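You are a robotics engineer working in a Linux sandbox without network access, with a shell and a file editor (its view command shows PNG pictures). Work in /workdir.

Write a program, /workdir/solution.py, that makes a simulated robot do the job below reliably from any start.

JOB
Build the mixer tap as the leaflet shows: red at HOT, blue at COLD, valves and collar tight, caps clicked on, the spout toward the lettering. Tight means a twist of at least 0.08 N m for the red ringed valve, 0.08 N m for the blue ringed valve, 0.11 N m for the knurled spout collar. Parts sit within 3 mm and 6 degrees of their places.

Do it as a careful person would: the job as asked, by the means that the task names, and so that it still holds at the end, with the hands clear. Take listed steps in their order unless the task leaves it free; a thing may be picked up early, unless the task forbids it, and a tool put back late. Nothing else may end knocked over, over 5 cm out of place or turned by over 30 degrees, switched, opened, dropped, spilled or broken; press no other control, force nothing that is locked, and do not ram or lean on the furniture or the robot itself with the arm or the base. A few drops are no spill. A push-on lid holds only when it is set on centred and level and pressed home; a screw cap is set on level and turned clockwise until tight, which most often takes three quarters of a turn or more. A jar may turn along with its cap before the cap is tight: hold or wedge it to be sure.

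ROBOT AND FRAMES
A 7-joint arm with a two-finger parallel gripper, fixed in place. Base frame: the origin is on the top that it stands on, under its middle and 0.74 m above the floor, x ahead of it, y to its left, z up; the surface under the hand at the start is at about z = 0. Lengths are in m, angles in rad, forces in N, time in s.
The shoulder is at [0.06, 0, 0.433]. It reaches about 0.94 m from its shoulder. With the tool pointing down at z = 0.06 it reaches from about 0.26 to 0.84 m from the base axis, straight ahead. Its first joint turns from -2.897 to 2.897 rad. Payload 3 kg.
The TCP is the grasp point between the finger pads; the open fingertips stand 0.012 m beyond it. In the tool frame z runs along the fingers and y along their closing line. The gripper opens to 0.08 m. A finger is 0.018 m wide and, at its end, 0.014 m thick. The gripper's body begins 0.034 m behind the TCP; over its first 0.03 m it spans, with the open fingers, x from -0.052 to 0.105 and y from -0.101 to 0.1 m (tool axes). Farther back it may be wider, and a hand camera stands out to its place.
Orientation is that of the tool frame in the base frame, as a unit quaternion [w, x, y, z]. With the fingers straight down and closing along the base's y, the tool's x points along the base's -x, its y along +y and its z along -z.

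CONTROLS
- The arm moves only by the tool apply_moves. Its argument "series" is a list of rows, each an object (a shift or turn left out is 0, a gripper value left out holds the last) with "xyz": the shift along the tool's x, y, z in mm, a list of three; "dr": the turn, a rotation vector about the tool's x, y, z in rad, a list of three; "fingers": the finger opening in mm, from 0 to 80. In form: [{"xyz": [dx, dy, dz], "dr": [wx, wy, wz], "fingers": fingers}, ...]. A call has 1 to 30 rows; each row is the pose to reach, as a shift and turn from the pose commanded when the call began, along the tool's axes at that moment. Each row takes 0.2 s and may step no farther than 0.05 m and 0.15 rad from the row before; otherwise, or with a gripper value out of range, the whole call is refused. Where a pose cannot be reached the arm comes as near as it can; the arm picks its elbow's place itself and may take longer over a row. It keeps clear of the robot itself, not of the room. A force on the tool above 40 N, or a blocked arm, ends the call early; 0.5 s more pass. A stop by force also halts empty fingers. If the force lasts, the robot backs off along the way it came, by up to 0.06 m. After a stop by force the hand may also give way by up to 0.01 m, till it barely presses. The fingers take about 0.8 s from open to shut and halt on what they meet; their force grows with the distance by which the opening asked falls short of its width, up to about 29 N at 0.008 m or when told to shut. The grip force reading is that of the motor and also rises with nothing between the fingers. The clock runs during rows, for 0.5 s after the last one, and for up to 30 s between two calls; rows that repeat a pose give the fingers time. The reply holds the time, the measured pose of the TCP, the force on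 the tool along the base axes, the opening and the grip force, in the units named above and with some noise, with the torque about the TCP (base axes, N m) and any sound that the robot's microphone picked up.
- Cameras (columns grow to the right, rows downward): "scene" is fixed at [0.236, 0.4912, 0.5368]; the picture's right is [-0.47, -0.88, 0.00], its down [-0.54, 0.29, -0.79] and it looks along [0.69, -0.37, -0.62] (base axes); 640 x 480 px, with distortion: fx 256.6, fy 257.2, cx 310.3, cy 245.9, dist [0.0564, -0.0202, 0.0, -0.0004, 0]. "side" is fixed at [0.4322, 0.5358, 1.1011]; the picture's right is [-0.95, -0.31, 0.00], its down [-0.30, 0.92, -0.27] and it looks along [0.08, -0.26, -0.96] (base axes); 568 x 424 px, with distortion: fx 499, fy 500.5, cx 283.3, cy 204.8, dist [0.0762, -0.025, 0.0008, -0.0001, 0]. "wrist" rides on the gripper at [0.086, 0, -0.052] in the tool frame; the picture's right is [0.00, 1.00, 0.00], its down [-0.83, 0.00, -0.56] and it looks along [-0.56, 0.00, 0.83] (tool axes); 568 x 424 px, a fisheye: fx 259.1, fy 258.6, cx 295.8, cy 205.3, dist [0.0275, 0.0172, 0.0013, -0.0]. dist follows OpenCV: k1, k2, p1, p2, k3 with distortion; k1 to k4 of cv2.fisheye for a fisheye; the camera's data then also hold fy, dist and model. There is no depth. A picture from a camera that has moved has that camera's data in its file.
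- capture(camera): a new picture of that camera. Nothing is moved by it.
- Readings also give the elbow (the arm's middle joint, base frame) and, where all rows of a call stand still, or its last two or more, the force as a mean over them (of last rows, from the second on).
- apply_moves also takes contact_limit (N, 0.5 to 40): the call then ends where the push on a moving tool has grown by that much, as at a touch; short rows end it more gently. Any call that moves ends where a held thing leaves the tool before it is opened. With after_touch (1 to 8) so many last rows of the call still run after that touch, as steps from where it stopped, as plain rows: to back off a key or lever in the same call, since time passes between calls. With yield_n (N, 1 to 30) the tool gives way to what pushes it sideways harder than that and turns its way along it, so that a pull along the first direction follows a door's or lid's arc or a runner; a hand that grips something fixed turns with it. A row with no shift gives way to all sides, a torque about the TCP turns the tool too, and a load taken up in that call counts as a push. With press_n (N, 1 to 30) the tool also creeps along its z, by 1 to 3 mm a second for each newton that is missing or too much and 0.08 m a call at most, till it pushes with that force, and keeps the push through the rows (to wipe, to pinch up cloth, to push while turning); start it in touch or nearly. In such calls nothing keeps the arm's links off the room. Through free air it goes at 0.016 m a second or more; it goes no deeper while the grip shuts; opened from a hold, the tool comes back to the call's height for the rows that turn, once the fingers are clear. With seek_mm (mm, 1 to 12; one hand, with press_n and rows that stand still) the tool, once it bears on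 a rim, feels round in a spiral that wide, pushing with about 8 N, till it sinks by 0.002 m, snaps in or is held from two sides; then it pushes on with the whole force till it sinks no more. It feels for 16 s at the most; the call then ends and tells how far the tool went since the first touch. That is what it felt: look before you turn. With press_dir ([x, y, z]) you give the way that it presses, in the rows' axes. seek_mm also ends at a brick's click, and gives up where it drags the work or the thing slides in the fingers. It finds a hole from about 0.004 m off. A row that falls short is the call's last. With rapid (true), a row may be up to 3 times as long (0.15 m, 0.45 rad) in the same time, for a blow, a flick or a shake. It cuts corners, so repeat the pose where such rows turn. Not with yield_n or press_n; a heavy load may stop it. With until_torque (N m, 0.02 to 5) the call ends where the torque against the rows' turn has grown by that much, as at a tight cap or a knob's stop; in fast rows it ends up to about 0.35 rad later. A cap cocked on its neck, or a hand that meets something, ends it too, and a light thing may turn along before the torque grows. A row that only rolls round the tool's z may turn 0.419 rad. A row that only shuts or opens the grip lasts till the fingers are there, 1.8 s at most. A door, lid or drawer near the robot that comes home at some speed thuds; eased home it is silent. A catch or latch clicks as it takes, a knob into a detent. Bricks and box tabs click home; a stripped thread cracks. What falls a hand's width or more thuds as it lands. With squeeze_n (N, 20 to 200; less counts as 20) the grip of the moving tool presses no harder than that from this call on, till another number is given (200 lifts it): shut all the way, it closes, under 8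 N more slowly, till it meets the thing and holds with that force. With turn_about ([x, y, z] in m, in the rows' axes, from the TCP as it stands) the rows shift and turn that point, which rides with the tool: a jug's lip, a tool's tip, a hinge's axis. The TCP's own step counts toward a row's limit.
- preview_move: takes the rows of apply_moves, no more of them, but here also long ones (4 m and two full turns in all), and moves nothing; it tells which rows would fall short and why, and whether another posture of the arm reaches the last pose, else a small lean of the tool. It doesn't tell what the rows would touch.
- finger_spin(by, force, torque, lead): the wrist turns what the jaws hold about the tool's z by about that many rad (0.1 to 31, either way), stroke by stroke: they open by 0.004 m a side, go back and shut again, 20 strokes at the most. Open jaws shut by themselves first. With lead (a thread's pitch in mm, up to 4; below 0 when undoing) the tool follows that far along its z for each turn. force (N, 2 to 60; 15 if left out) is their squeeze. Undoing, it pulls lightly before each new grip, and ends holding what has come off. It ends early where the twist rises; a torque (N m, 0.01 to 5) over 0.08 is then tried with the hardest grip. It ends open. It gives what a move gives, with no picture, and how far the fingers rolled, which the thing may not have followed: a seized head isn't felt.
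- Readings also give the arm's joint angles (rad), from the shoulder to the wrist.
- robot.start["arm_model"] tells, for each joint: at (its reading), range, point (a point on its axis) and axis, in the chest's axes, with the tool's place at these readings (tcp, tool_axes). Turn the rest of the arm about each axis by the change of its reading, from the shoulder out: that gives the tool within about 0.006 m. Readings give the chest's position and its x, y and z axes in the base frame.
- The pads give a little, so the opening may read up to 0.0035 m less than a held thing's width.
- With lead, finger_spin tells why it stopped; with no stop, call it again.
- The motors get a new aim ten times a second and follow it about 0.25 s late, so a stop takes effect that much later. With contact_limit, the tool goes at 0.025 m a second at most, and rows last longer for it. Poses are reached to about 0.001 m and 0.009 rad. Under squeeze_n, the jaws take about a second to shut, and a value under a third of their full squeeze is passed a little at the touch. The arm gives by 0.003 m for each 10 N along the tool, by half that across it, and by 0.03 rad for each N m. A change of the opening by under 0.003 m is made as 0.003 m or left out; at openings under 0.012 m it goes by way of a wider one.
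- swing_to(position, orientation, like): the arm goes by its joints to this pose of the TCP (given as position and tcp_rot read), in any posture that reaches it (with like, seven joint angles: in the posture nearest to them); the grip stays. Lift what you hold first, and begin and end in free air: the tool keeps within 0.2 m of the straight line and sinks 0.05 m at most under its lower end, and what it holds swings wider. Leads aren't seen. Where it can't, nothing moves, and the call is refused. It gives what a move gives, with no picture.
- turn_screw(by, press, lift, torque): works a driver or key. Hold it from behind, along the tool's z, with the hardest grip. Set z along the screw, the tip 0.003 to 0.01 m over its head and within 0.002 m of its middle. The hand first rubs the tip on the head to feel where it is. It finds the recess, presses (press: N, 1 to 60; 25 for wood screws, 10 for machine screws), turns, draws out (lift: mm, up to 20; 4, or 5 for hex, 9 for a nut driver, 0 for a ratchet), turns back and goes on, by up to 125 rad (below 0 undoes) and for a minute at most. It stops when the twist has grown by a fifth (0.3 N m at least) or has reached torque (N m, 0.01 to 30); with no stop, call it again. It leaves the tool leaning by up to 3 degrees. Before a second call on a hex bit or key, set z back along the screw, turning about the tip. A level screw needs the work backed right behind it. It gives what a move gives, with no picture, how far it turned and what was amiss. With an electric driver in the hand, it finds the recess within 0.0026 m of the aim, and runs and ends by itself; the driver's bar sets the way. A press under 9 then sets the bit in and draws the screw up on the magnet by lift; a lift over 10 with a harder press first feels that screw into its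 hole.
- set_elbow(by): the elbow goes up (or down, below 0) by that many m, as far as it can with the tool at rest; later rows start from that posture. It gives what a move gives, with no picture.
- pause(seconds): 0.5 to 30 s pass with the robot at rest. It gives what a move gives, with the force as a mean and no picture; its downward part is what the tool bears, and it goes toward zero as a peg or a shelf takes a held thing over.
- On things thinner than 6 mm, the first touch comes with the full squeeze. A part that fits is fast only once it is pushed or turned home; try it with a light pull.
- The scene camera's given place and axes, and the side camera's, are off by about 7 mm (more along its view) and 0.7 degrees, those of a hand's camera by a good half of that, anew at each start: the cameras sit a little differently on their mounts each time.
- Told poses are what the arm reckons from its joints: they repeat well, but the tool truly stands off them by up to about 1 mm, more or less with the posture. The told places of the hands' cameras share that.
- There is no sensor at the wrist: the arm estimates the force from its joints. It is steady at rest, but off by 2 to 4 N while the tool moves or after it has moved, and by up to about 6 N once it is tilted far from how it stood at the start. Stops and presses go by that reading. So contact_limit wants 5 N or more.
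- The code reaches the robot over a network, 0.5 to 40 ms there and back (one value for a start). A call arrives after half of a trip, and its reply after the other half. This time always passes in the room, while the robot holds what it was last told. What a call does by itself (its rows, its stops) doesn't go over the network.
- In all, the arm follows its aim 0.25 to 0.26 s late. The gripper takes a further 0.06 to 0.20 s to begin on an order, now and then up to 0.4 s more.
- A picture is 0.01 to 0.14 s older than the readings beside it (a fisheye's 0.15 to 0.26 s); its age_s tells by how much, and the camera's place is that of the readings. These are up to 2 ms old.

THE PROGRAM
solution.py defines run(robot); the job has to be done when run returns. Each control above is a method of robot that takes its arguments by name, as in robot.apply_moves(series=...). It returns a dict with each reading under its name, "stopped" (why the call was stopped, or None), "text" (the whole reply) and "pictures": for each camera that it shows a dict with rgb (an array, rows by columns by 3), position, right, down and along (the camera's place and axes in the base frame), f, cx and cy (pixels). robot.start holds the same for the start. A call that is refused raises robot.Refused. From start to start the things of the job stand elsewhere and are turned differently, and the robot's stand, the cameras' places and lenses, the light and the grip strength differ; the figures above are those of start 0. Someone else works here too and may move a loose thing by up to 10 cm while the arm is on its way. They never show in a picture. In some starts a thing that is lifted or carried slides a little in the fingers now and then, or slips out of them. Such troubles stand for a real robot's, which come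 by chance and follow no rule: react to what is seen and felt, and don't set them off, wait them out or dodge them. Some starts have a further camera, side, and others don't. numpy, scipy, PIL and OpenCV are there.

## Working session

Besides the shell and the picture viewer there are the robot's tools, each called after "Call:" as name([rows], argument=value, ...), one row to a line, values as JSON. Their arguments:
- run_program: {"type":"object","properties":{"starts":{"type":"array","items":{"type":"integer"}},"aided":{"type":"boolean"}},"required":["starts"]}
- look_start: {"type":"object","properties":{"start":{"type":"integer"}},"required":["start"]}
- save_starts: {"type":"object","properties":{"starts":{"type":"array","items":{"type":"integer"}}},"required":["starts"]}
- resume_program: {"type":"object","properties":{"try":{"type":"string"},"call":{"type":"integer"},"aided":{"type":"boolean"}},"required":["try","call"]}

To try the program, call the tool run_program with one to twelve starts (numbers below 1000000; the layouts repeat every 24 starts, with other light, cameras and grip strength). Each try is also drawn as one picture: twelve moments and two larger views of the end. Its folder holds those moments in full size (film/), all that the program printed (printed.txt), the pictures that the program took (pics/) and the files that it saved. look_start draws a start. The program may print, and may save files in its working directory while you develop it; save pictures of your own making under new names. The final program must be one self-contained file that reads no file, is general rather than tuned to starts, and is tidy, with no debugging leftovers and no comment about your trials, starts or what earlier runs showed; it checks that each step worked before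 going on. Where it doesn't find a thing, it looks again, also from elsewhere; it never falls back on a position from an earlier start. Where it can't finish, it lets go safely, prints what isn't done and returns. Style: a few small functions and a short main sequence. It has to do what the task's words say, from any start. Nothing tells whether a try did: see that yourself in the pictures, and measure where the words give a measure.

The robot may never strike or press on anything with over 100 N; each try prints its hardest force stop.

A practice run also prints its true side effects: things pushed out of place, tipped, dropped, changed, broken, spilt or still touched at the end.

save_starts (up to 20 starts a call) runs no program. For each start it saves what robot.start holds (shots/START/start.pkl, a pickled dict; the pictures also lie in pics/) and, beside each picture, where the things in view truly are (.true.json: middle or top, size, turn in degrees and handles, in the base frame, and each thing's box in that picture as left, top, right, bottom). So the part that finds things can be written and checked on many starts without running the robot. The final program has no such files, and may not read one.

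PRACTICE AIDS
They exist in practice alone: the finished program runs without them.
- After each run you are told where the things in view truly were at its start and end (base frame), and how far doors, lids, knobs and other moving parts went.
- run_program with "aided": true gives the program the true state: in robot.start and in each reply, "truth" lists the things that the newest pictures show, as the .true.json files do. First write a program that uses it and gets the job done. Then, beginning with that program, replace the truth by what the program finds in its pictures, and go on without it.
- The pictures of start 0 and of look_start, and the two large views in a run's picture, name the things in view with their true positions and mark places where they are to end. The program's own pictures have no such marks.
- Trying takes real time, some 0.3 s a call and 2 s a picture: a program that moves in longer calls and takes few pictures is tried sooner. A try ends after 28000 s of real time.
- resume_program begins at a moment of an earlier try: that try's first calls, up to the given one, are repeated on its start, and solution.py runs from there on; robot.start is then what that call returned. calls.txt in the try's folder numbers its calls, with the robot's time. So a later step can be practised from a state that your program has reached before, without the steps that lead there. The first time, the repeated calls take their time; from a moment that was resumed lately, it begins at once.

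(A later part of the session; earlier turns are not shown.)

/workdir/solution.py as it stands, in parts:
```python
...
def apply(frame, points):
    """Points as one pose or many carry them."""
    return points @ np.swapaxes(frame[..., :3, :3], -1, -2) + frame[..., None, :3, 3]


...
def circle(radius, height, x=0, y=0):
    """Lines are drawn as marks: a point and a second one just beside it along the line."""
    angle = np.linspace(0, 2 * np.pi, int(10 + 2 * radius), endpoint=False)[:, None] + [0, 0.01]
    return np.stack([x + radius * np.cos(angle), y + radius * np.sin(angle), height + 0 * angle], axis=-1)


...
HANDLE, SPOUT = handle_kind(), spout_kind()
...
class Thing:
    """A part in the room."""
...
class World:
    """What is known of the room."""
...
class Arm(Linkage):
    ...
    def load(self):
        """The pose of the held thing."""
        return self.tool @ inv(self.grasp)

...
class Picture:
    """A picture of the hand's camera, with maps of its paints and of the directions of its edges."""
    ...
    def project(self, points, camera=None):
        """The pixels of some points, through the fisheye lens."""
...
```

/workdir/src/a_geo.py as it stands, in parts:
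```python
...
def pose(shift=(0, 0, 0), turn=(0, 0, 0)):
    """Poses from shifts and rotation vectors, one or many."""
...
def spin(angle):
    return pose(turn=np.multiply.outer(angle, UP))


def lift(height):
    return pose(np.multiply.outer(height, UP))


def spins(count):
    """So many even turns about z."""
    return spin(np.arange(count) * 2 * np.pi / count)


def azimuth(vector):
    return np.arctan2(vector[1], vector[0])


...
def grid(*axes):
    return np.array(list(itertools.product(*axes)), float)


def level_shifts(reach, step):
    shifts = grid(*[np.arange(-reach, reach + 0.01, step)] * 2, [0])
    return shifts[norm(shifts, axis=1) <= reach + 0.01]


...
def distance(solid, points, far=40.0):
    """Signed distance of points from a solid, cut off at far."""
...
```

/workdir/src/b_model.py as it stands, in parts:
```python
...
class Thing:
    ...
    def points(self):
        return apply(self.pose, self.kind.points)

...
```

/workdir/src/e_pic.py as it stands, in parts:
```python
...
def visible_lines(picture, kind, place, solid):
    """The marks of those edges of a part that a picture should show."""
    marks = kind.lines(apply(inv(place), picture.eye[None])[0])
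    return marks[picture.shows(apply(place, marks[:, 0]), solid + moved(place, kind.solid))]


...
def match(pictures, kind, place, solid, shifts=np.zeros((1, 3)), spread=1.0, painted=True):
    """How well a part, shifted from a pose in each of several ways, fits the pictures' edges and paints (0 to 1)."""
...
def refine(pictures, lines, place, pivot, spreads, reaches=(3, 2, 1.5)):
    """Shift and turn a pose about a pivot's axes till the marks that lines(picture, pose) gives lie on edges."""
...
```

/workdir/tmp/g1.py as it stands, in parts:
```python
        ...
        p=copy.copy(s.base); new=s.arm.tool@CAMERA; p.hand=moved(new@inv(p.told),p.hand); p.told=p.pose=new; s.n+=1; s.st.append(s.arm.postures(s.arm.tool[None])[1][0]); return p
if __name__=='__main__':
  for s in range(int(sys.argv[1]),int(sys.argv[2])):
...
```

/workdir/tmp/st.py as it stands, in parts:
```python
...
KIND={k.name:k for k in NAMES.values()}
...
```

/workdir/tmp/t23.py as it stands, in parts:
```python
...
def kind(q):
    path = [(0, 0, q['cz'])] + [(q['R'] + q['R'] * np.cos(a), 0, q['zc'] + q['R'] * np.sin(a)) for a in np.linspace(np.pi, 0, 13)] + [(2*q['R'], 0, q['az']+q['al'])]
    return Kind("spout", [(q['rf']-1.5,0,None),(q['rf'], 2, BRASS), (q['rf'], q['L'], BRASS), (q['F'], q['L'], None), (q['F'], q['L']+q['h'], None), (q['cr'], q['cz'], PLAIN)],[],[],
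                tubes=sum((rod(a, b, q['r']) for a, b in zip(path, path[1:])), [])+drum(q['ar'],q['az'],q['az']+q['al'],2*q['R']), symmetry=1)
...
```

Call:
run_program(starts=[2,4,6,7,11,12], aided=true)

```text
start 2: the program ran to its end; ended at 652 s after 326 calls; force stops 0; side effects: none; picture: runs/071_start2/film.png
truly, at the start (base frame, m): valve shroud middle [0.468, 0.34, 0.012], turned 32.0 degrees; cross handle middle [0.839, 0.177, 0.009], turned 109.0 degrees; valve shroud middle [0.331, -0.104, 0.012], turned 106.0 degrees; cross handle middle [0.354, 0.216, 0.009], turned 94.0 degrees; spout bush middle [0.639, 0.379, 0.02], turned -57.0 degrees; swan neck spout middle [0.558, -0.086, 0.106], turned -45.0 degrees; red ringed valve middle [0.705, -0.039, 0.011], turned 94.0 degrees; red handle cap middle [0.778, 0.4, 0.007], turned 37.0 degrees; blue ringed valve middle [0.622, 0.05, 0.011], turned -40.0 degrees; blue handle cap middle [0.485, -0.023, 0.007], turned 147.0 degrees; knurled spout collar middle [0.356, -0.009, 0.014], turned 111.0 degrees
truly, at the end (base frame, m): valve shroud middle [0.401, 0.041, 0.012], turned -53.0 degrees; cross handle middle [0.595, 0.021, 0.021], turned 122.0 degrees; valve shroud middle [0.715, 0.132, 0.02], turned -107.0 degrees; cross handle middle [0.679, 0.098, 0.023], turned 170.0 degrees; spout bush middle [0.924, 0.308, 0.012], turned 62.0 degrees; swan neck spout middle [0.558, -0.086, 0.106], turned -45.0 degrees; red ringed valve middle [0.705, -0.039, 0.011], turned 94.0 degrees; red handle cap middle [0.778, 0.4, 0.007], turned 37.0 degrees; blue ringed valve middle [0.625, 0.049, 0.011], turned -30.0 degrees; blue handle cap middle [0.453, -0.039, 0.007], turned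 160.0 degrees; knurled spout collar middle [0.886, 0.155, 0.02], turned 100.0 degrees
h:180z9 h:0z9 h:63z27? h:49z21? b:90z12 b:noroom c:180z14 c:90z20 s:180z12 s:125z20? s:0z12 | cpu 179

start 4: the program ran to its end; ended at 516 s after 277 calls; force stops 0; side effects: spout collar on the floor; picture: runs/071_start4/film.png
truly, at the start (base frame, m): valve shroud middle [0.404, 0.18, 0.012], turned -82.0 degrees; cross handle middle [0.489, 0.085, 0.009], turned -51.0 degrees; valve shroud middle [0.696, 0.094, 0.012], turned -75.0 degrees; cross handle middle [0.658, 0.005, 0.009], turned -176.0 degrees; spout bush middle [0.269, 0.252, 0.02], turned -36.0 degrees; swan neck spout middle [0.816, 0.355, 0.106], turned 90.0 degrees; red ringed valve middle [0.52, 0.407, 0.011], turned 117.0 degrees; red handle cap middle [0.366, 0.365, 0.007], turned -136.0 degrees; blue ringed valve middle [0.698, 0.402, 0.011], turned -115.0 degrees; blue handle cap middle [0.847, 0.185, 0.007], turned 124.0 degrees; knurled spout collar middle [0.825, 0.002, 0.014], turned 76.0 degrees
truly, at the end (base frame, m): valve shroud middle [0.884, 0.255, 0.012], turned -28.0 degrees; cross handle middle [0.67, 0.315, 0.024], turned 64.0 degrees; valve shroud middle [0.365, 0.193, 0.012], turned -153.0 degrees; cross handle middle [0.54, 0.176, 0.045], turned -161.0 degrees; spout bush middle [0.954, 0.076, 0.012], turned -74.0 degrees; swan neck spout middle [0.816, 0.355, 0.106], turned 90.0 degrees; red ringed valve middle [0.52, 0.407, 0.011], turned 117.0 degrees; red handle cap middle [0.366, 0.365, 0.007], turned -136.0 degrees; blue ringed valve middle [0.698, 0.402, 0.011], turned -115.0 degrees; blue handle cap middle [0.847, 0.185, 0.007], turned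 124.0 degrees; knurled spout collar middle [3.07, 0.13, -0.726], turned 72.0 degrees; leaflet middle [0.515, 0.547, 0.133], turned -1.0 degrees
h:140z45? h:0z9 h:130z24? b:90z12 b:noroom c:180z-726? s:0z12 s:0z12 s:180z12 | cpu 156

start 6: the program ran to its end; ended at 794 s after 383 calls; force stops 0; side effects: none; picture: runs/071_start6/film.png
truly, at the start (base frame, m): valve shroud middle [0.405, 0.422, 0.012], turned -67.0 degrees; cross handle middle [0.728, 0.254, 0.009], turned -144.0 degrees; valve shroud middle [0.288, -0.028, 0.012], turned 125.0 degrees; cross handle middle [0.353, 0.221, 0.009], turned 129.0 degrees; spout bush middle [0.786, 0.437, 0.02], turned -52.0 degrees; swan neck spout middle [0.452, -0.121, 0.106], turned -45.0 degrees; red ringed valve middle [0.646, 0.116, 0.011], turned 81.0 degrees; red handle cap middle [0.762, 0.37, 0.007], turned -35.0 degrees; blue ringed valve middle [0.545, 0.037, 0.011], turned -63.0 degrees; blue handle cap middle [0.378, -0.072, 0.007], turned 106.0 degrees; knurled spout collar middle [0.299, -0.187, 0.014], turned -61.0 degrees; leaflet middle [0.789, -0.073, 0.133], turned -137.0 degrees
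truly, at the end (base frame, m): 
h:37z20 the handle is not where it was the fingers did not get round  h:0z9 h:180z9 h:0z37 b:0z48 b:82z15 c:180z14 c:away s:away s:away h:away lost | cpu 222

start 7: the program ran to its end; ended at 970 s after 473 calls; force stops 0; side effects: none; picture: runs/071_start7/film.png
truly, at the start (base frame, m): valve shroud middle [0.777, 0.121, 0.012], turned 138.0 degrees; cross handle middle [0.577, 0.389, 0.009], turned 174.0 degrees; valve shroud middle [0.396, -0.197, 0.012], turned 7.0 degrees; cross handle middle [0.522, 0.291, 0.009], turned 74.0 degrees; spout bush middle [0.827, 0.328, 0.02], turned -136.0 degrees; swan neck spout middle [0.522, -0.121, 0.106], turned -45.0 degrees; red ringed valve middle [0.704, 0.06, 0.051], turned -135.0 degrees; red handle cap middle [0.841, 0.285, 0.007], turned -146.0 degrees; blue ringed valve middle [0.7, -0.013, 0.011], turned 117.0 degrees; blue handle cap middle [0.362, 0.029, 0.007], turned -126.0 degrees; knurled spout collar middle [0.328, 0.099, 0.014], turned -161.0 degrees
truly, at the end (base frame, m): valve shroud middle [0.583, 0.014, 0.02], turned 45.0 degrees; cross handle middle [0.845, 0.166, 0.009], turned 82.0 degrees; valve shroud middle [0.546, -0.033, 0.032], turned -151.0 degrees; cross handle middle [0.748, 0.32, 0.009], turned -17.0 degrees; spout bush middle [0.425, 0.571, 0.012], turned -60.0 degrees; swan neck spout middle [0.522, -0.121, 0.106], turned -45.0 degrees; red ringed valve middle [0.704, 0.06, 0.051], turned -135.0 degrees; red handle cap middle [0.841, 0.285, 0.007], turned -146.0 degrees; blue ringed valve middle [0.7, -0.013, 0.011], turned 117.0 degrees; blue handle cap middle [0.362, 0.029, 0.007], turned -126.0 degrees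; knurled spout collar middle [0.653, 0.073, 0.036], turned 9.0 degrees; leaflet middle [0.89, -0.035, 0.133], turned -138.0 degrees
h:0z9 h:0z37 h:0z9 h:0z37 h:0z9 h:0z37 b:90z12 b:90z12? c:0z42 c:43z36? s:0z40 s:161z32? s:90z20 h:180z9 h:180z9 | cpu 301

start 11: the program ran to its end; ended at 678 s after 365 calls; force stops 0; side effects: none; picture: runs/071_start11/film.png
truly, at the start (base frame, m): valve shroud middle [0.16, 0.534, 0.012], turned 166.0 degrees; cross handle middle [0.343, 0.631, 0.009], turned 57.0 degrees; valve shroud middle [0.163, 0.376, 0.012], turned -138.0 degrees; cross handle middle [0.186, 0.102, 0.009], turned 134.0 degrees; spout bush middle [0.276, 0.749, 0.02], turned 54.0 degrees; swan neck spout middle [0.455, 0.084, 0.106], turned 0.0 degrees; red ringed valve middle [0.507, 0.331, 0.011], turned -150.0 degrees; red handle cap middle [0.303, 0.531, 0.007], turned 13.0 degrees; blue ringed valve middle [0.501, 0.292, 0.011], turned -159.0 degrees; blue handle cap middle [0.3, 0.069, 0.007], turned -29.0 degrees; knurled spout collar middle [0.245, -0.033, 0.014], turned 137.0 degrees
truly, at the end (base frame, m): valve shroud middle [0.334, 0.456, 0.04], turned 136.0 degrees; cross handle middle [0.406, 0.275, 0.02], turned 111.0 degrees; valve shroud middle [0.265, 0.637, 0.012], turned -180.0 degrees; cross handle middle [0.404, 0.336, 0.022], turned -132.0 degrees; spout bush middle [0.156, 0.494, 0.012], turned 55.0 degrees; swan neck spout middle [0.455, 0.084, 0.106], turned 0.0 degrees; red ringed valve middle [0.507, 0.331, 0.011], turned -150.0 degrees; red handle cap middle [0.311, 0.53, 0.007], turned 13.0 degrees; blue ringed valve middle [0.501, 0.292, 0.011], turned -159.0 degrees; blue handle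 cap middle [0.3, 0.069, 0.007], turned -29.0 degrees; knurled spout collar middle [0.473, 0.447, 0.014], turned -113.0 degrees; leaflet middle [0.66, 0.441, 0.133], turned -86.0 degrees
the handle slipped out of the  h:180z9 h:46z20? b:90z12 the bush is not where it was c:0z14 s:0z12 s:0z40 s:0z12 h:46z20? | cpu 164

start 12: the program ran to its end; ended at 573 s after 301 calls; force stops 0; side effects: hot shroud on the floor; picture: runs/071_start12/film.png
truly, at the start (base frame, m): valve shroud middle [0.25, 0.021, 0.012], turned -132.0 degrees; cross handle middle [0.236, -0.064, 0.009], turned -167.0 degrees; valve shroud middle [0.704, 0.296, 0.012], turned 167.0 degrees; cross handle middle [0.621, 0.036, 0.009], turned -92.0 degrees; spout bush middle [0.248, 0.274, 0.02], turned 164.0 degrees; swan neck spout middle [0.566, 0.305, 0.106], turned 90.0 degrees; red ringed valve middle [0.355, 0.262, 0.011], turned 112.0 degrees; red handle cap middle [0.15, 0.232, 0.007], turned -156.0 degrees; blue ringed valve middle [0.394, 0.261, 0.035], turned 99.0 degrees; blue handle cap middle [0.63, 0.127, 0.007], turned -35.0 degrees; knurled spout collar middle [0.748, 0.091, 0.014], turned -140.0 degrees
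truly, at the end (base frame, m): valve shroud middle [0.313, 0.638, -0.72], turned 0.0 degrees; cross handle middle [0.252, 0.279, 0.009], turned 120.0 degrees; valve shroud middle [0.549, -0.031, 0.012], turned -164.0 degrees; cross handle middle [0.271, 0.277, 0.029], turned -69.0 degrees; spout bush middle [0.251, 0.388, 0.012], turned -148.0 degrees; swan neck spout middle [0.566, 0.305, 0.106], turned 90.0 degrees; red ringed valve middle [0.355, 0.262, 0.011], turned 112.0 degrees; red handle cap middle [0.15, 0.232, 0.007], turned -156.0 degrees; blue ringed valve middle [0.394, 0.261, 0.035], turned 99.0 degrees; blue handle cap middle [0.63, 0.127, 0.007], turned -35.0 degrees; knurled spout collar middle [0.633, 0.225, 0.014], turned -152.0 degrees; leaflet middle [0.277, 0.51, 0.133], turned 1.0 degrees
h:180z9 h:noroom h:180z9 h:180z9 h:97z29? the bush is not where it was c:0z14 s:90z-720? s:noroom | cpu 133
```

```bash
cd /workdir; cp tmp/solution_070.py solution.py; cd tmp; cat > dr.py <<'E'
from st import *
def drops(pat='07*'):
    out=[]
    for f in sorted(glob.glob(f'/workdir/runs/{pat}/drops.pkl')):
        for k,d in enumerate(pickle.load(open(f,'rb'))):
            T=d['truth']; d['c']=np.array(T['centre'])*1000
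            if d['c'][2]<0: continue
            d['name']=f.split('/')[-2][1:].replace('_start','s')+f'.{k}'; d['K']=KIND[d['kind']]
            d['odd']=min(abs(T['tilt']-x) for x in ((0,180) if d['K'] is HANDLE else (0,90,180)))>6
            out.append(d)
    return out
def pics_of(d):
    P=[]
    for rgb,data,p in d['pics']:
        x=Picture(dict(data,rgb=rgb),d['mount'],d['green'],80); x.rgb=rgb; P.append(x)
    return P
def world_of(d):
    w=World(); w.tap,w.leaflet=d['tap'],d['leaflet']; w.things=[Thing(KIND[n],p,f,s) for n,p,f,s in d['things']]; w.upset={d['K']}
    return w
def crop(p,c,marks=None,text='',px=200,size=90):
    r=size/2/norm(p.eye-c)*259; u=p.project(c); s=px/(2*r)
    M=np.array([[s,0,px/2-s*u[0]],[0,s,px/2-s*u[1]]]); im=cv2.warpAffine(p.rgb,M,(px,px),flags=cv2.INTER_CUBIC)
    if marks is not None and len(marks):
        for q in p.project(marks[:,0]): cv2.circle(im,tuple((M@[*q,1]).round().astype(int)),0,(255,255,0),-1)
    cv2.putText(im,text,(2,12),0,.4,(255,255,0),1,cv2.LINE_AA); return im
def sheet(tiles,name,n=6):
    tiles=tiles+[tiles[0]*0]*(-len(tiles)%n)
    cv2.imwrite(name,np.vstack([np.hstack(tiles[i:i+n]) for i in range(0,len(tiles),n)])[...,::-1])
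if __name__=='__main__':
    tiles=[]
    for d in drops():
        if d['odd']:
            P=pics_of(d); print(d['name'],d['kind'],d['truth']['tilt'],np.round(apply(inv(d['tap']),d['c'][None])[0]),len(P))
            tiles+=[crop(p,d['c'],text=d['name']+f" {d['truth']['tilt']}") for p in (P[-2:]*2)[:2]]
    sheet(tiles,'odd.png')
E
python3 dr.py
```

```text
71s11.1 handle 46 [24. 85. 20.] 3
71s11.7 handle 46 [24. 85. 20.] 3
71s12.3 handle 97 [-80. 107.  29.] 3
71s2.2 handle 63 [ 6. 97. 27.] 3
71s2.3 handle 49 [115.  86.  21.] 3
71s2.8 shroud 125 [-48.  92.  20.] 3
71s4.0 handle 140 [-62. -45.  45.] 3
71s4.2 handle 130 [71. 94. 24.] 3
71s6.0 handle 37 [180.  -9.  20.] 3
71s6.5 bush 82 [76. 98. 15.] 3
71s7.9 collar 43 [-13.  90.  36.] 3
71s7.11 shroud 161 [138.  89.  32.] 3
```

View /workdir/tmp/odd.png

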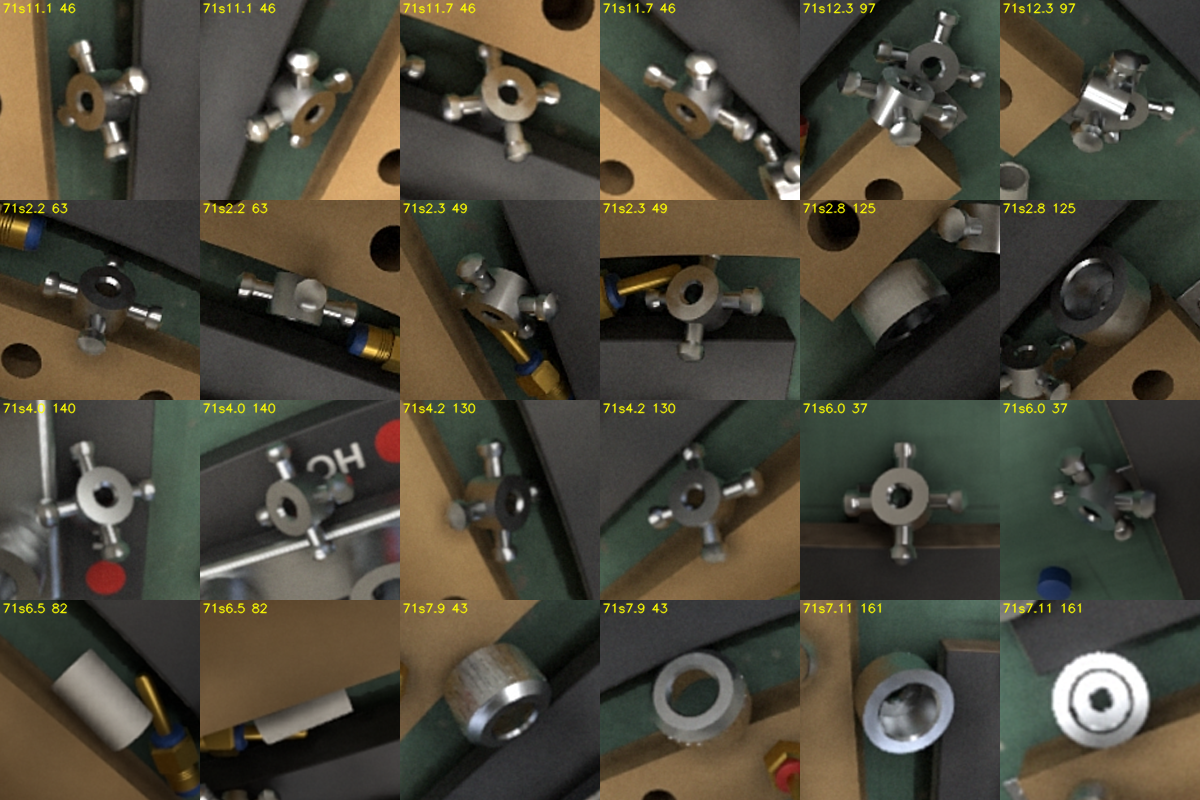

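```bash
cd /workdir/tmp; grep -n "def level_shifts" -A6 ../src/a_geo.py; grep -n "def hidden" -A22 ../src/a_geo.py; cat > l1.py <<'E'
from dr import *
def turns_of(kind):
    rolls=np.arange(3)*np.pi/6 if kind is HANDLE else [0]
    out=[]
    for tilt in np.radians(np.arange(18,91 if kind is HANDLE else 180,18)):
        for t in spins(int(20*np.sin(tilt))+2):
            for r in rolls: out.append(t@pose(turn=(0,tilt,0))@spin(r-azimuth(t[:,0])*0)@lift(-kind.height/2))
    return out
def h2(pictures,kind,place,solid,shifts,spread=1.5):
    s=match(pictures,kind,place,solid,shifts,spread,painted=False); return Thing(kind,pose(shifts[s.argmax()])@place,score=s.max())
def lean_search(pictures,kind,spot,solid,reach=16,keep=10):
    first=pictures[0]
    options=sorted((h2([first],kind,pose(spot)@t,solid,level_shifts(reach,2)) for t in turns_of(kind)),key=lambda t:-t.score)[:keep]
    out=[]
    for t in options:
        sight=(first.eye-t.middle)/norm(first.eye-t.middle)
        t=h2(pictures,kind,t.pose,solid,np.outer(np.arange(-20,21,1.5),sight))
        pl=refine(pictures,lambda p,at:visible_lines(p,kind,at,solid),t.pose,t.pose@lift(kind.height/2),[3,3,3,.15,.15,.15*(kind is HANDLE)],(4,3,2,1.5))
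        out.append(Thing(kind,pl,score=match(pictures,kind,pl,solid,painted=False)[0]))
    return sorted(out,key=lambda t:-t.score)
if __name__=='__main__':
  tiles=[]; rng=np.random.default_rng(0)
  for d in drops():
    if d['odd']:
        P=pics_of(d)[1:]; w=world_of(d); K=d['K']; t0=time.time()
        solid=w.solid()
        R=lean_search(P,K,d['c']*[1,1,0]+[*rng.normal(0,4,2),25],solid); t=R[0]
        print(d['name'],d['kind'],d['truth']['tilt'],'->',round(np.degrees(np.arccos(t.pose[2,2]))),np.round(t.middle-d['c'],1),[round(x.score,2) for x in R[:5]],'painted',match(P,K,t.pose,solid).round(2),'gap',distance(solid,t.points).min().round(1),t.points[:,2].min().round(1),round(time.time()-t0,1),len(turns_of(K)))
        tiles+=[crop(p,d['c'],apply(t.pose,visible_lines(p,K,t.pose,solid)),d['name']) for p in P]
        # empty spots
        loc=apply(inv(d['tap']),d['c'][None])[0]; f=[]
        for dx in (-60,60):
            s=apply(d['tap'],(loc*[1,1,0]+[dx,0,25])[None])[0]; x=lean_search(P,K,s,solid,keep=5)[0]; f.append((round(x.score,2),round(distance(solid,x.points).min())))
        print('     empty',f)
  sheet(tiles,'odd.png')
E
python3 l1.py
```

```text
90:def level_shifts(reach, step):
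91-    shifts = grid(*[np.arange(-reach, reach + 0.01, step)] * 2, [0])
92-    return shifts[norm(shifts, axis=1) <= reach + 0.01]
93-
94-
95-def box(x0, x1, y0, y1, z0, z1):
96-    """A solid is a list of pieces: (pose of the middle, half sizes, round about z)."""
132:def hidden(solid, points, eye):
133-    """Which points a solid hides from an eye."""
134-    covered = np.zeros(len(points), bool)
135-    low, high = np.minimum(points.min(0), eye), np.maximum(points.max(0), eye)
136-    for middle, half, is_round in solid:
137-        if (abs(np.clip(middle[:3, 3], low, high) - middle[:3, 3]) > abs(middle[:3, :3]) @ half).any():
138-            continue
139-        start = (points - middle[:3, 3]) @ middle[:3, :3]
140-        step = (eye - points) @ middle[:3, :3] + 1e-9
141-        size = half - 0.3
142-        enter, leave = np.sort([(-size - start) / step, (size - start) / step], axis=0)
143-        if is_round:
144-            run = (step[:, :2] ** 2).sum(1)
145-            mid = -(start * step)[:, :2].sum(1) / run
146-            chord = np.sqrt(np.maximum(mid ** 2 - ((start[:, :2] ** 2).sum(1) - size[0] ** 2) / run, 0))
147-            enter[:, 0], leave[:, 0] = mid - chord, mid + chord
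148-        covered |= np.maximum(enter.max(1), 0) < np.minimum(leave.min(1), 1)
149-    return covered
150-
151-
152-def skin(solid, spacing):
153-    """Points spread over a solid's surface."""
154-    points = []
71s11.1 handle 46 -> 47 [ 0.5 -0.9  0.6] [np.float64(0.59), np.float64(0.58), np.float64(0.55), np.float64(0.45), np.float64(0.4)] painted [0.47] gap 0.6 0.4 2.2 246
     empty [(np.float64(0.47), -3), (np.float64(0.57), -9)]
71s11.7 handle 46 -> 38 [ 2.5 -1.3  0.6] [np.float64(0.59), np.float64(0.57), np.float64(0.51), np.float64(0.48), np.float64(0.44)] painted [0.41] gap -0.2 2.9 2.3 246
     empty [(np.float64(0.62), 0), (np.float64(0.45), -6)]
71s12.3 handle 97 -> 87 [ 13.1  12.2 -22. ] [np.float64(0.44), np.float64(0.43), np.float64(0.4), np.float64(0.39), np.float64(0.38)] painted [0.35] gap -14.1 -18.5 2.9 246
     empty [(np.float64(0.29), -1), (np.float64(0.4), -11)]
71s2.2 handle 63 -> 64 [ 0.7  0.9 -0.7] [np.float64(0.59), np.float64(0.58), np.float64(0.43), np.float64(0.41), np.float64(0.4)] painted [0.47] gap 0.1 -0.4 2.7 246
     empty [(np.float64(0.37), -9), (np.float64(0.41), -6)]
71s2.3 handle 49 -> 56 [-1.3 -2.4  0.6] [np.float64(0.46), np.float64(0.44), np.float64(0.43), np.float64(0.42), np.float64(0.39)] painted [0.36] gap -2.3 -1.5 2.4 246
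     empty [(np.float64(0.47), -5), (np.float64(0.45), 0)]
71s2.8 shroud 125 -> 125 [ 3.1 -1.7 -2.3] [np.float64(0.63), np.float64(0.54), np.float64(0.51), np.float64(0.46), np.float64(0.44)] painted [0.66] gap -1.1 -0.7 1.5 142
     empty [(np.float64(0.37), 8), (np.float64(0.35), -4)]
71s4.0 handle 140 -> 54 [-4.5  0.2 -0.9] [np.float64(0.44), np.float64(0.44), np.float64(0.44), np.float64(0.41), np.float64(0.41)] painted [0.35] gap -7.1 20.9 2.1 246
     empty [(np.float64(0.56), -14), (np.float64(0.23), -10)]
71s4.2 handle 130 -> 90 [ -8.7 -14.5   3.9] [np.float64(0.5), np.float64(0.44), np.float64(0.44), np.float64(0.43), np.float64(0.43)] painted [0.4] gap -1.0 1.7 2.1 246
     empty [(np.float64(0.48), 1), (np.float64(0.51), 1)]
71s6.0 handle 37 -> 36 [-0.9  1.   0. ] [np.float64(0.56), np.float64(0.51), np.float64(0.48), np.float64(0.47), np.float64(0.46)] painted [0.62] gap -0.3 0.8 2.4 246
     empty [(np.float64(0.3), -14), (np.float64(0.35), 0)]
71s6.5 bush 82 -> 81 [-0.5  0.7  0.9] [np.float64(0.72), np.float64(0.72), np.float64(0.52), np.float64(0.51), np.float64(0.51)] painted [0.77] gap 0.1 0.8 1.5 142
     empty [(np.float64(0.39), -3), (np.float64(0.49), -1)]
71s7.9 collar 43 -> 43 [-0.8  0.8  1.2] [np.float64(0.66), np.float64(0.5), np.float64(0.49), np.float64(0.48), np.float64(0.47)] painted [0.73] gap 0.2 11.6 1.7 142
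     empty [(np.float64(0.44), 1), (np.float64(0.43), -3)]
71s7.11 shroud 161 -> 161 [ 0.5 -0.9 -4. ] [np.float64(0.77), np.float64(0.77), np.float64(0.77), np.float64(0.62), np.float64(0.62)] painted [0.85] gap -0.4 16.1 1.7 142
     empty [(np.float64(0.45), -9), (np.float64(0.32), 2)]
```

View /workdir/tmp/odd.png

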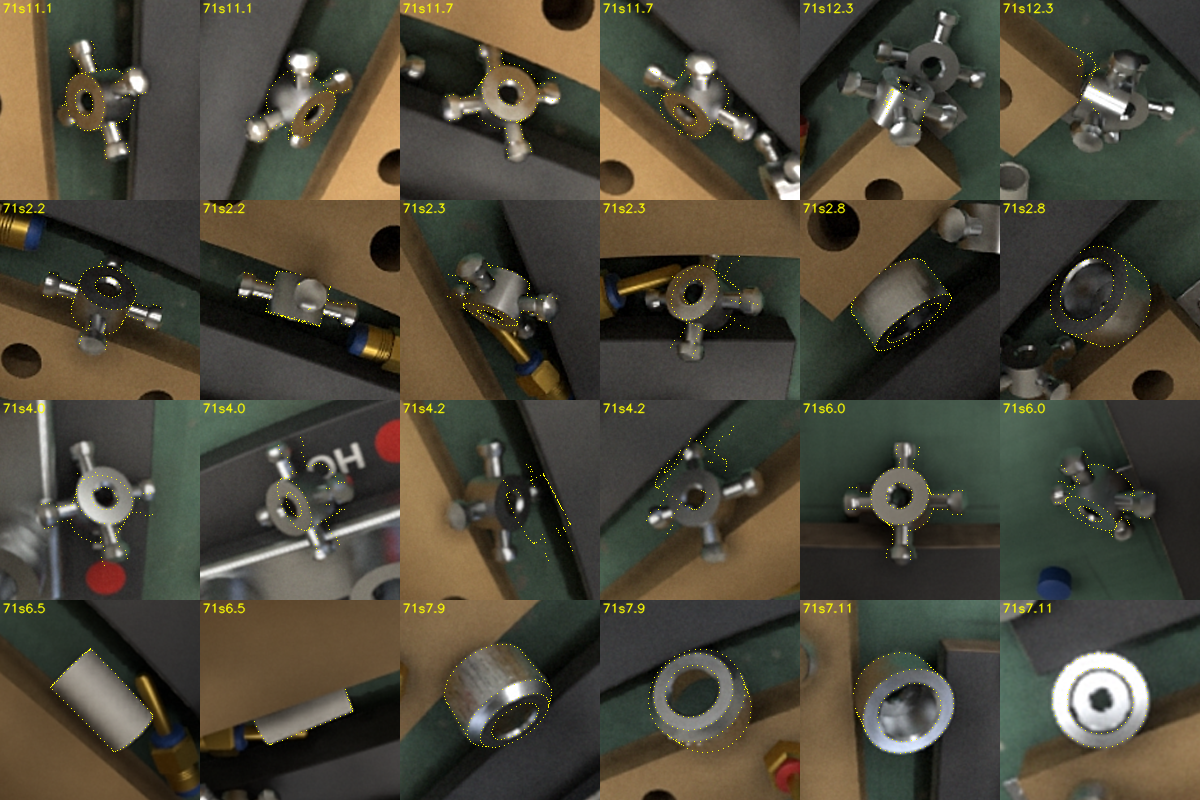

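```bash
cd /workdir/tmp; cat > l2.py <<'E'
from dr import *
import sys
STEPD=float(sys.argv[1]) if len(sys.argv)>1 else 18; KEEP=int(sys.argv[2]) if len(sys.argv)>2 else 6
def turns_of(kind):
    rolls=np.arange(4)*np.pi/8 if kind is HANDLE else [0]
    out=[]
    for tilt in np.radians(np.arange(STEPD,91 if kind is HANDLE else 180,STEPD)):
        for t in spins(int(360/STEPD*np.sin(tilt))+2):
            for r in rolls: out.append(t@pose(turn=(0,tilt,0))@spin(r)@lift(-kind.height/2))
    return out
def peak(pictures,kind,place,solid,tap,reach=20,spread=1.5):
    steps=np.arange(-reach,reach+1,2); shifts=grid(steps,steps,[0])@tap[:3,:3].T
    s=match(pictures,kind,place,solid,shifts,spread,painted=False).reshape(len(steps),-1)**2
    s=s-np.maximum(s.mean(0),s.mean(1,keepdims=True))
    return Thing(kind,pose(shifts[s.argmax()])@place,score=s.max()**.5)
def lean_search(pictures,kind,spot,solid,tap):
    out=[]
    for first in pictures:
      for t in sorted((peak([first],kind,pose(spot)@t,solid,tap) for t in turns_of(kind)),key=lambda t:-t.score)[:KEEP]:
        sight=(first.eye-t.middle)/norm(first.eye-t.middle); shifts=np.outer(np.arange(-20,31,1.5),sight)
        pl=pose(shifts[match(pictures,kind,t.pose,solid,shifts,1.5,painted=False).argmax()])@t.pose
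        pl=refine(pictures,lambda p,at:visible_lines(p,kind,at,solid),pl,pl@lift(kind.height/2),[3,3,3,.15,.15,.15*(kind is HANDLE)],(4,3,2,1.5))
        x=peak(pictures,kind,pl,solid,tap,12,1.0); x.pose=pl
        x.marks=match(pictures,kind,pl,solid,painted=False)[0]
        if min(distance(solid,x.points).min(),x.points[:,2].min())>-4: out.append(x)
    return sorted(out,key=lambda t:-t.score) or [Thing(kind,pose(),marks=0)]
if __name__=='__main__':
  tiles=[]; rng=np.random.default_rng(0)
  for d in drops():
    if d['odd']:
        P=pics_of(d)[1:]; w=world_of(d); K=d['K']; t0=time.time()
        solid=w.solid()
        R=lean_search(P,K,d['c']*[1,1,0]+[*rng.normal(0,4,2),25],solid,w.tap); t=R[0]; dt=time.time()-t0
        loc=apply(inv(d['tap']),d['c'][None])[0]; f=[]
        for dx in (-60,60):
            s=apply(d['tap'],(loc*[1,1,0]+[dx,0,25])[None])[0]; x=lean_search(P,K,s,solid,w.tap)[0]; f.append(f'{x.score:.2f}/{x.marks:.2f}')
        print(d['name'],d['kind'],d['truth']['tilt'],'->',round(np.degrees(np.arccos(t.pose[2,2]))),np.round(t.middle-d['c'],1),' '.join(f'{x.score:.2f}' for x in R[:4]),f'raw {t.marks:.2f} gap',distance(solid,t.points).min().round(1),round(dt,1),'empty',*f,flush=True)
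        tiles+=[crop(p,d['c'],apply(t.pose,visible_lines(p,K,t.pose,solid)),d['name']) for p in P]
  sheet(tiles,f'odd{STEPD:.0f}.png')
E
(python3 l2.py 18 6 > l2a.txt &  python3 l2.py 13 10 > l2b.txt; wait); cat l2a.txt; echo; cat l2b.txt
```

```text
71s11.1 handle 46 -> 41 [ 2.1  1.  -0.7] 0.39 0.39 0.38 0.33 raw 0.47 gap -3.6 7.5 empty 0.21/0.30 0.21/0.31
71s11.7 handle 46 -> 49 [-0.  -0.7  0.3] 0.50 0.48 0.43 0.41 raw 0.60 gap 0.1 10.5 empty 0.54/0.62 0.19/0.34
71s12.3 handle 97 -> 56 [  0.1 -14.3  -2.1] 0.27 0.26 0.25 raw 0.34 gap -2.1 8.7 empty 0.23/0.29 0.26/0.35
71s2.2 handle 63 -> 64 [ 0.6  0.9 -0.6] 0.47 0.47 0.47 0.47 raw 0.59 gap 0.1 7.8 empty 0.00/0.00 0.27/0.43
71s2.3 handle 49 -> 49 [ 0.2 -0.1 -0.5] 0.54 0.53 0.53 0.42 raw 0.60 gap -2.4 7.4 empty 0.27/0.36 0.25/0.34
71s2.8 shroud 125 -> 125 [ 3.1 -1.7 -2.3] 0.49 0.37 0.37 0.33 raw 0.63 gap -1.1 3.3 empty 0.25/0.34 0.32/0.36
71s4.0 handle 140 -> 39 [0.4 0.7 0.6] 0.53 0.38 0.37 0.36 raw 0.60 gap 0.6 6.1 empty 0.00/0.00 0.18/0.26
71s4.2 handle 130 -> 50 [-0.5  1.  -0.6] 0.45 0.45 0.35 0.32 raw 0.52 gap -0.1 7.1 empty 0.14/0.24 0.19/0.45
71s6.0 handle 37 -> 37 [-0.9  1.1  0.1] 0.52 0.52 0.44 0.37 raw 0.60 gap 0.2 7.0 empty 0.00/0.00 0.28/0.35
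71s6.5 bush 82 -> 98 [-0.5  0.7  0.8] 0.51 0.51 0.44 raw 0.72 gap 0.0 2.8 empty 0.00/0.00 0.34/0.48
71s7.9 collar 43 -> 43 [-0.8  0.8  1.2] 0.53 0.53 0.37 raw 0.66 gap 0.2 3.6 empty 0.22/0.29 0.24/0.35
71s7.11 shroud 161 -> 161 [ 0.5 -0.9 -4. ] 0.62 0.61 0.61 0.61 raw 0.77 gap -0.5 3.2 empty 0.27/0.36 0.28/0.33

71s11.1 handle 46 -> 47 [ 0.5 -0.9  0.5] 0.50 0.46 0.39 0.39 raw 0.59 gap 0.6 10.8 empty 0.24/0.40 0.20/0.33
71s11.7 handle 46 -> 46 [ 0.6 -1.  -0. ] 0.57 0.56 0.56 0.52 raw 0.66 gap 0.5 12.3 empty 0.54/0.63 0.00/0.00
71s12.3 handle 97 -> 53 [  3.7 -12.5  -3.6] 0.30 0.29 0.28 0.28 raw 0.41 gap -3.5 12.3 empty 0.20/0.24 0.31/0.38
71s2.2 handle 63 -> 64 [ 0.6  0.9 -0.6] 0.48 0.47 0.47 0.45 raw 0.60 gap 0.1 10.9 empty 0.00/0.00 0.23/0.46
71s2.3 handle 49 -> 49 [ 0.2 -0.1 -0.6] 0.54 0.53 0.53 0.48 raw 0.60 gap -2.9 10.6 empty 0.25/0.31 0.32/0.34
71s2.8 shroud 125 -> 125 [ 3.1 -1.7 -2.3] 0.49 0.43 0.39 0.37 raw 0.64 gap -1.2 5.7 empty 0.25/0.34 0.33/0.37
71s4.0 handle 140 -> 39 [0.3 0.8 0.4] 0.53 0.44 0.42 0.40 raw 0.61 gap 0.5 9.0 empty 0.00/0.00 0.24/0.44
71s4.2 handle 130 -> 50 [-0.5  1.1 -0.5] 0.51 0.51 0.45 0.44 raw 0.58 gap -0.2 9.7 empty 0.21/0.26 0.22/0.33
71s6.0 handle 37 -> 37 [-0.8  1.1  0.1] 0.52 0.52 0.50 0.47 raw 0.60 gap 0.3 10.2 empty 0.00/0.00 0.29/0.36
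71s6.5 bush 82 -> 97 [-0.6  0.5  0.8] 0.51 0.51 0.51 0.51 raw 0.73 gap 0.0 5.6 empty 0.27/0.36 0.39/0.52
71s7.9 collar 43 -> 43 [-0.8  0.8  1.3] 0.53 0.39 0.38 0.34 raw 0.66 gap 0.0 6.6 empty 0.23/0.24 0.21/0.19
71s7.11 shroud 161 -> 161 [ 0.6 -0.9 -4. ] 0.62 0.62 0.62 0.62 raw 0.77 gap -0.5 6.4 empty 0.37/0.44 0.29/0.33
```

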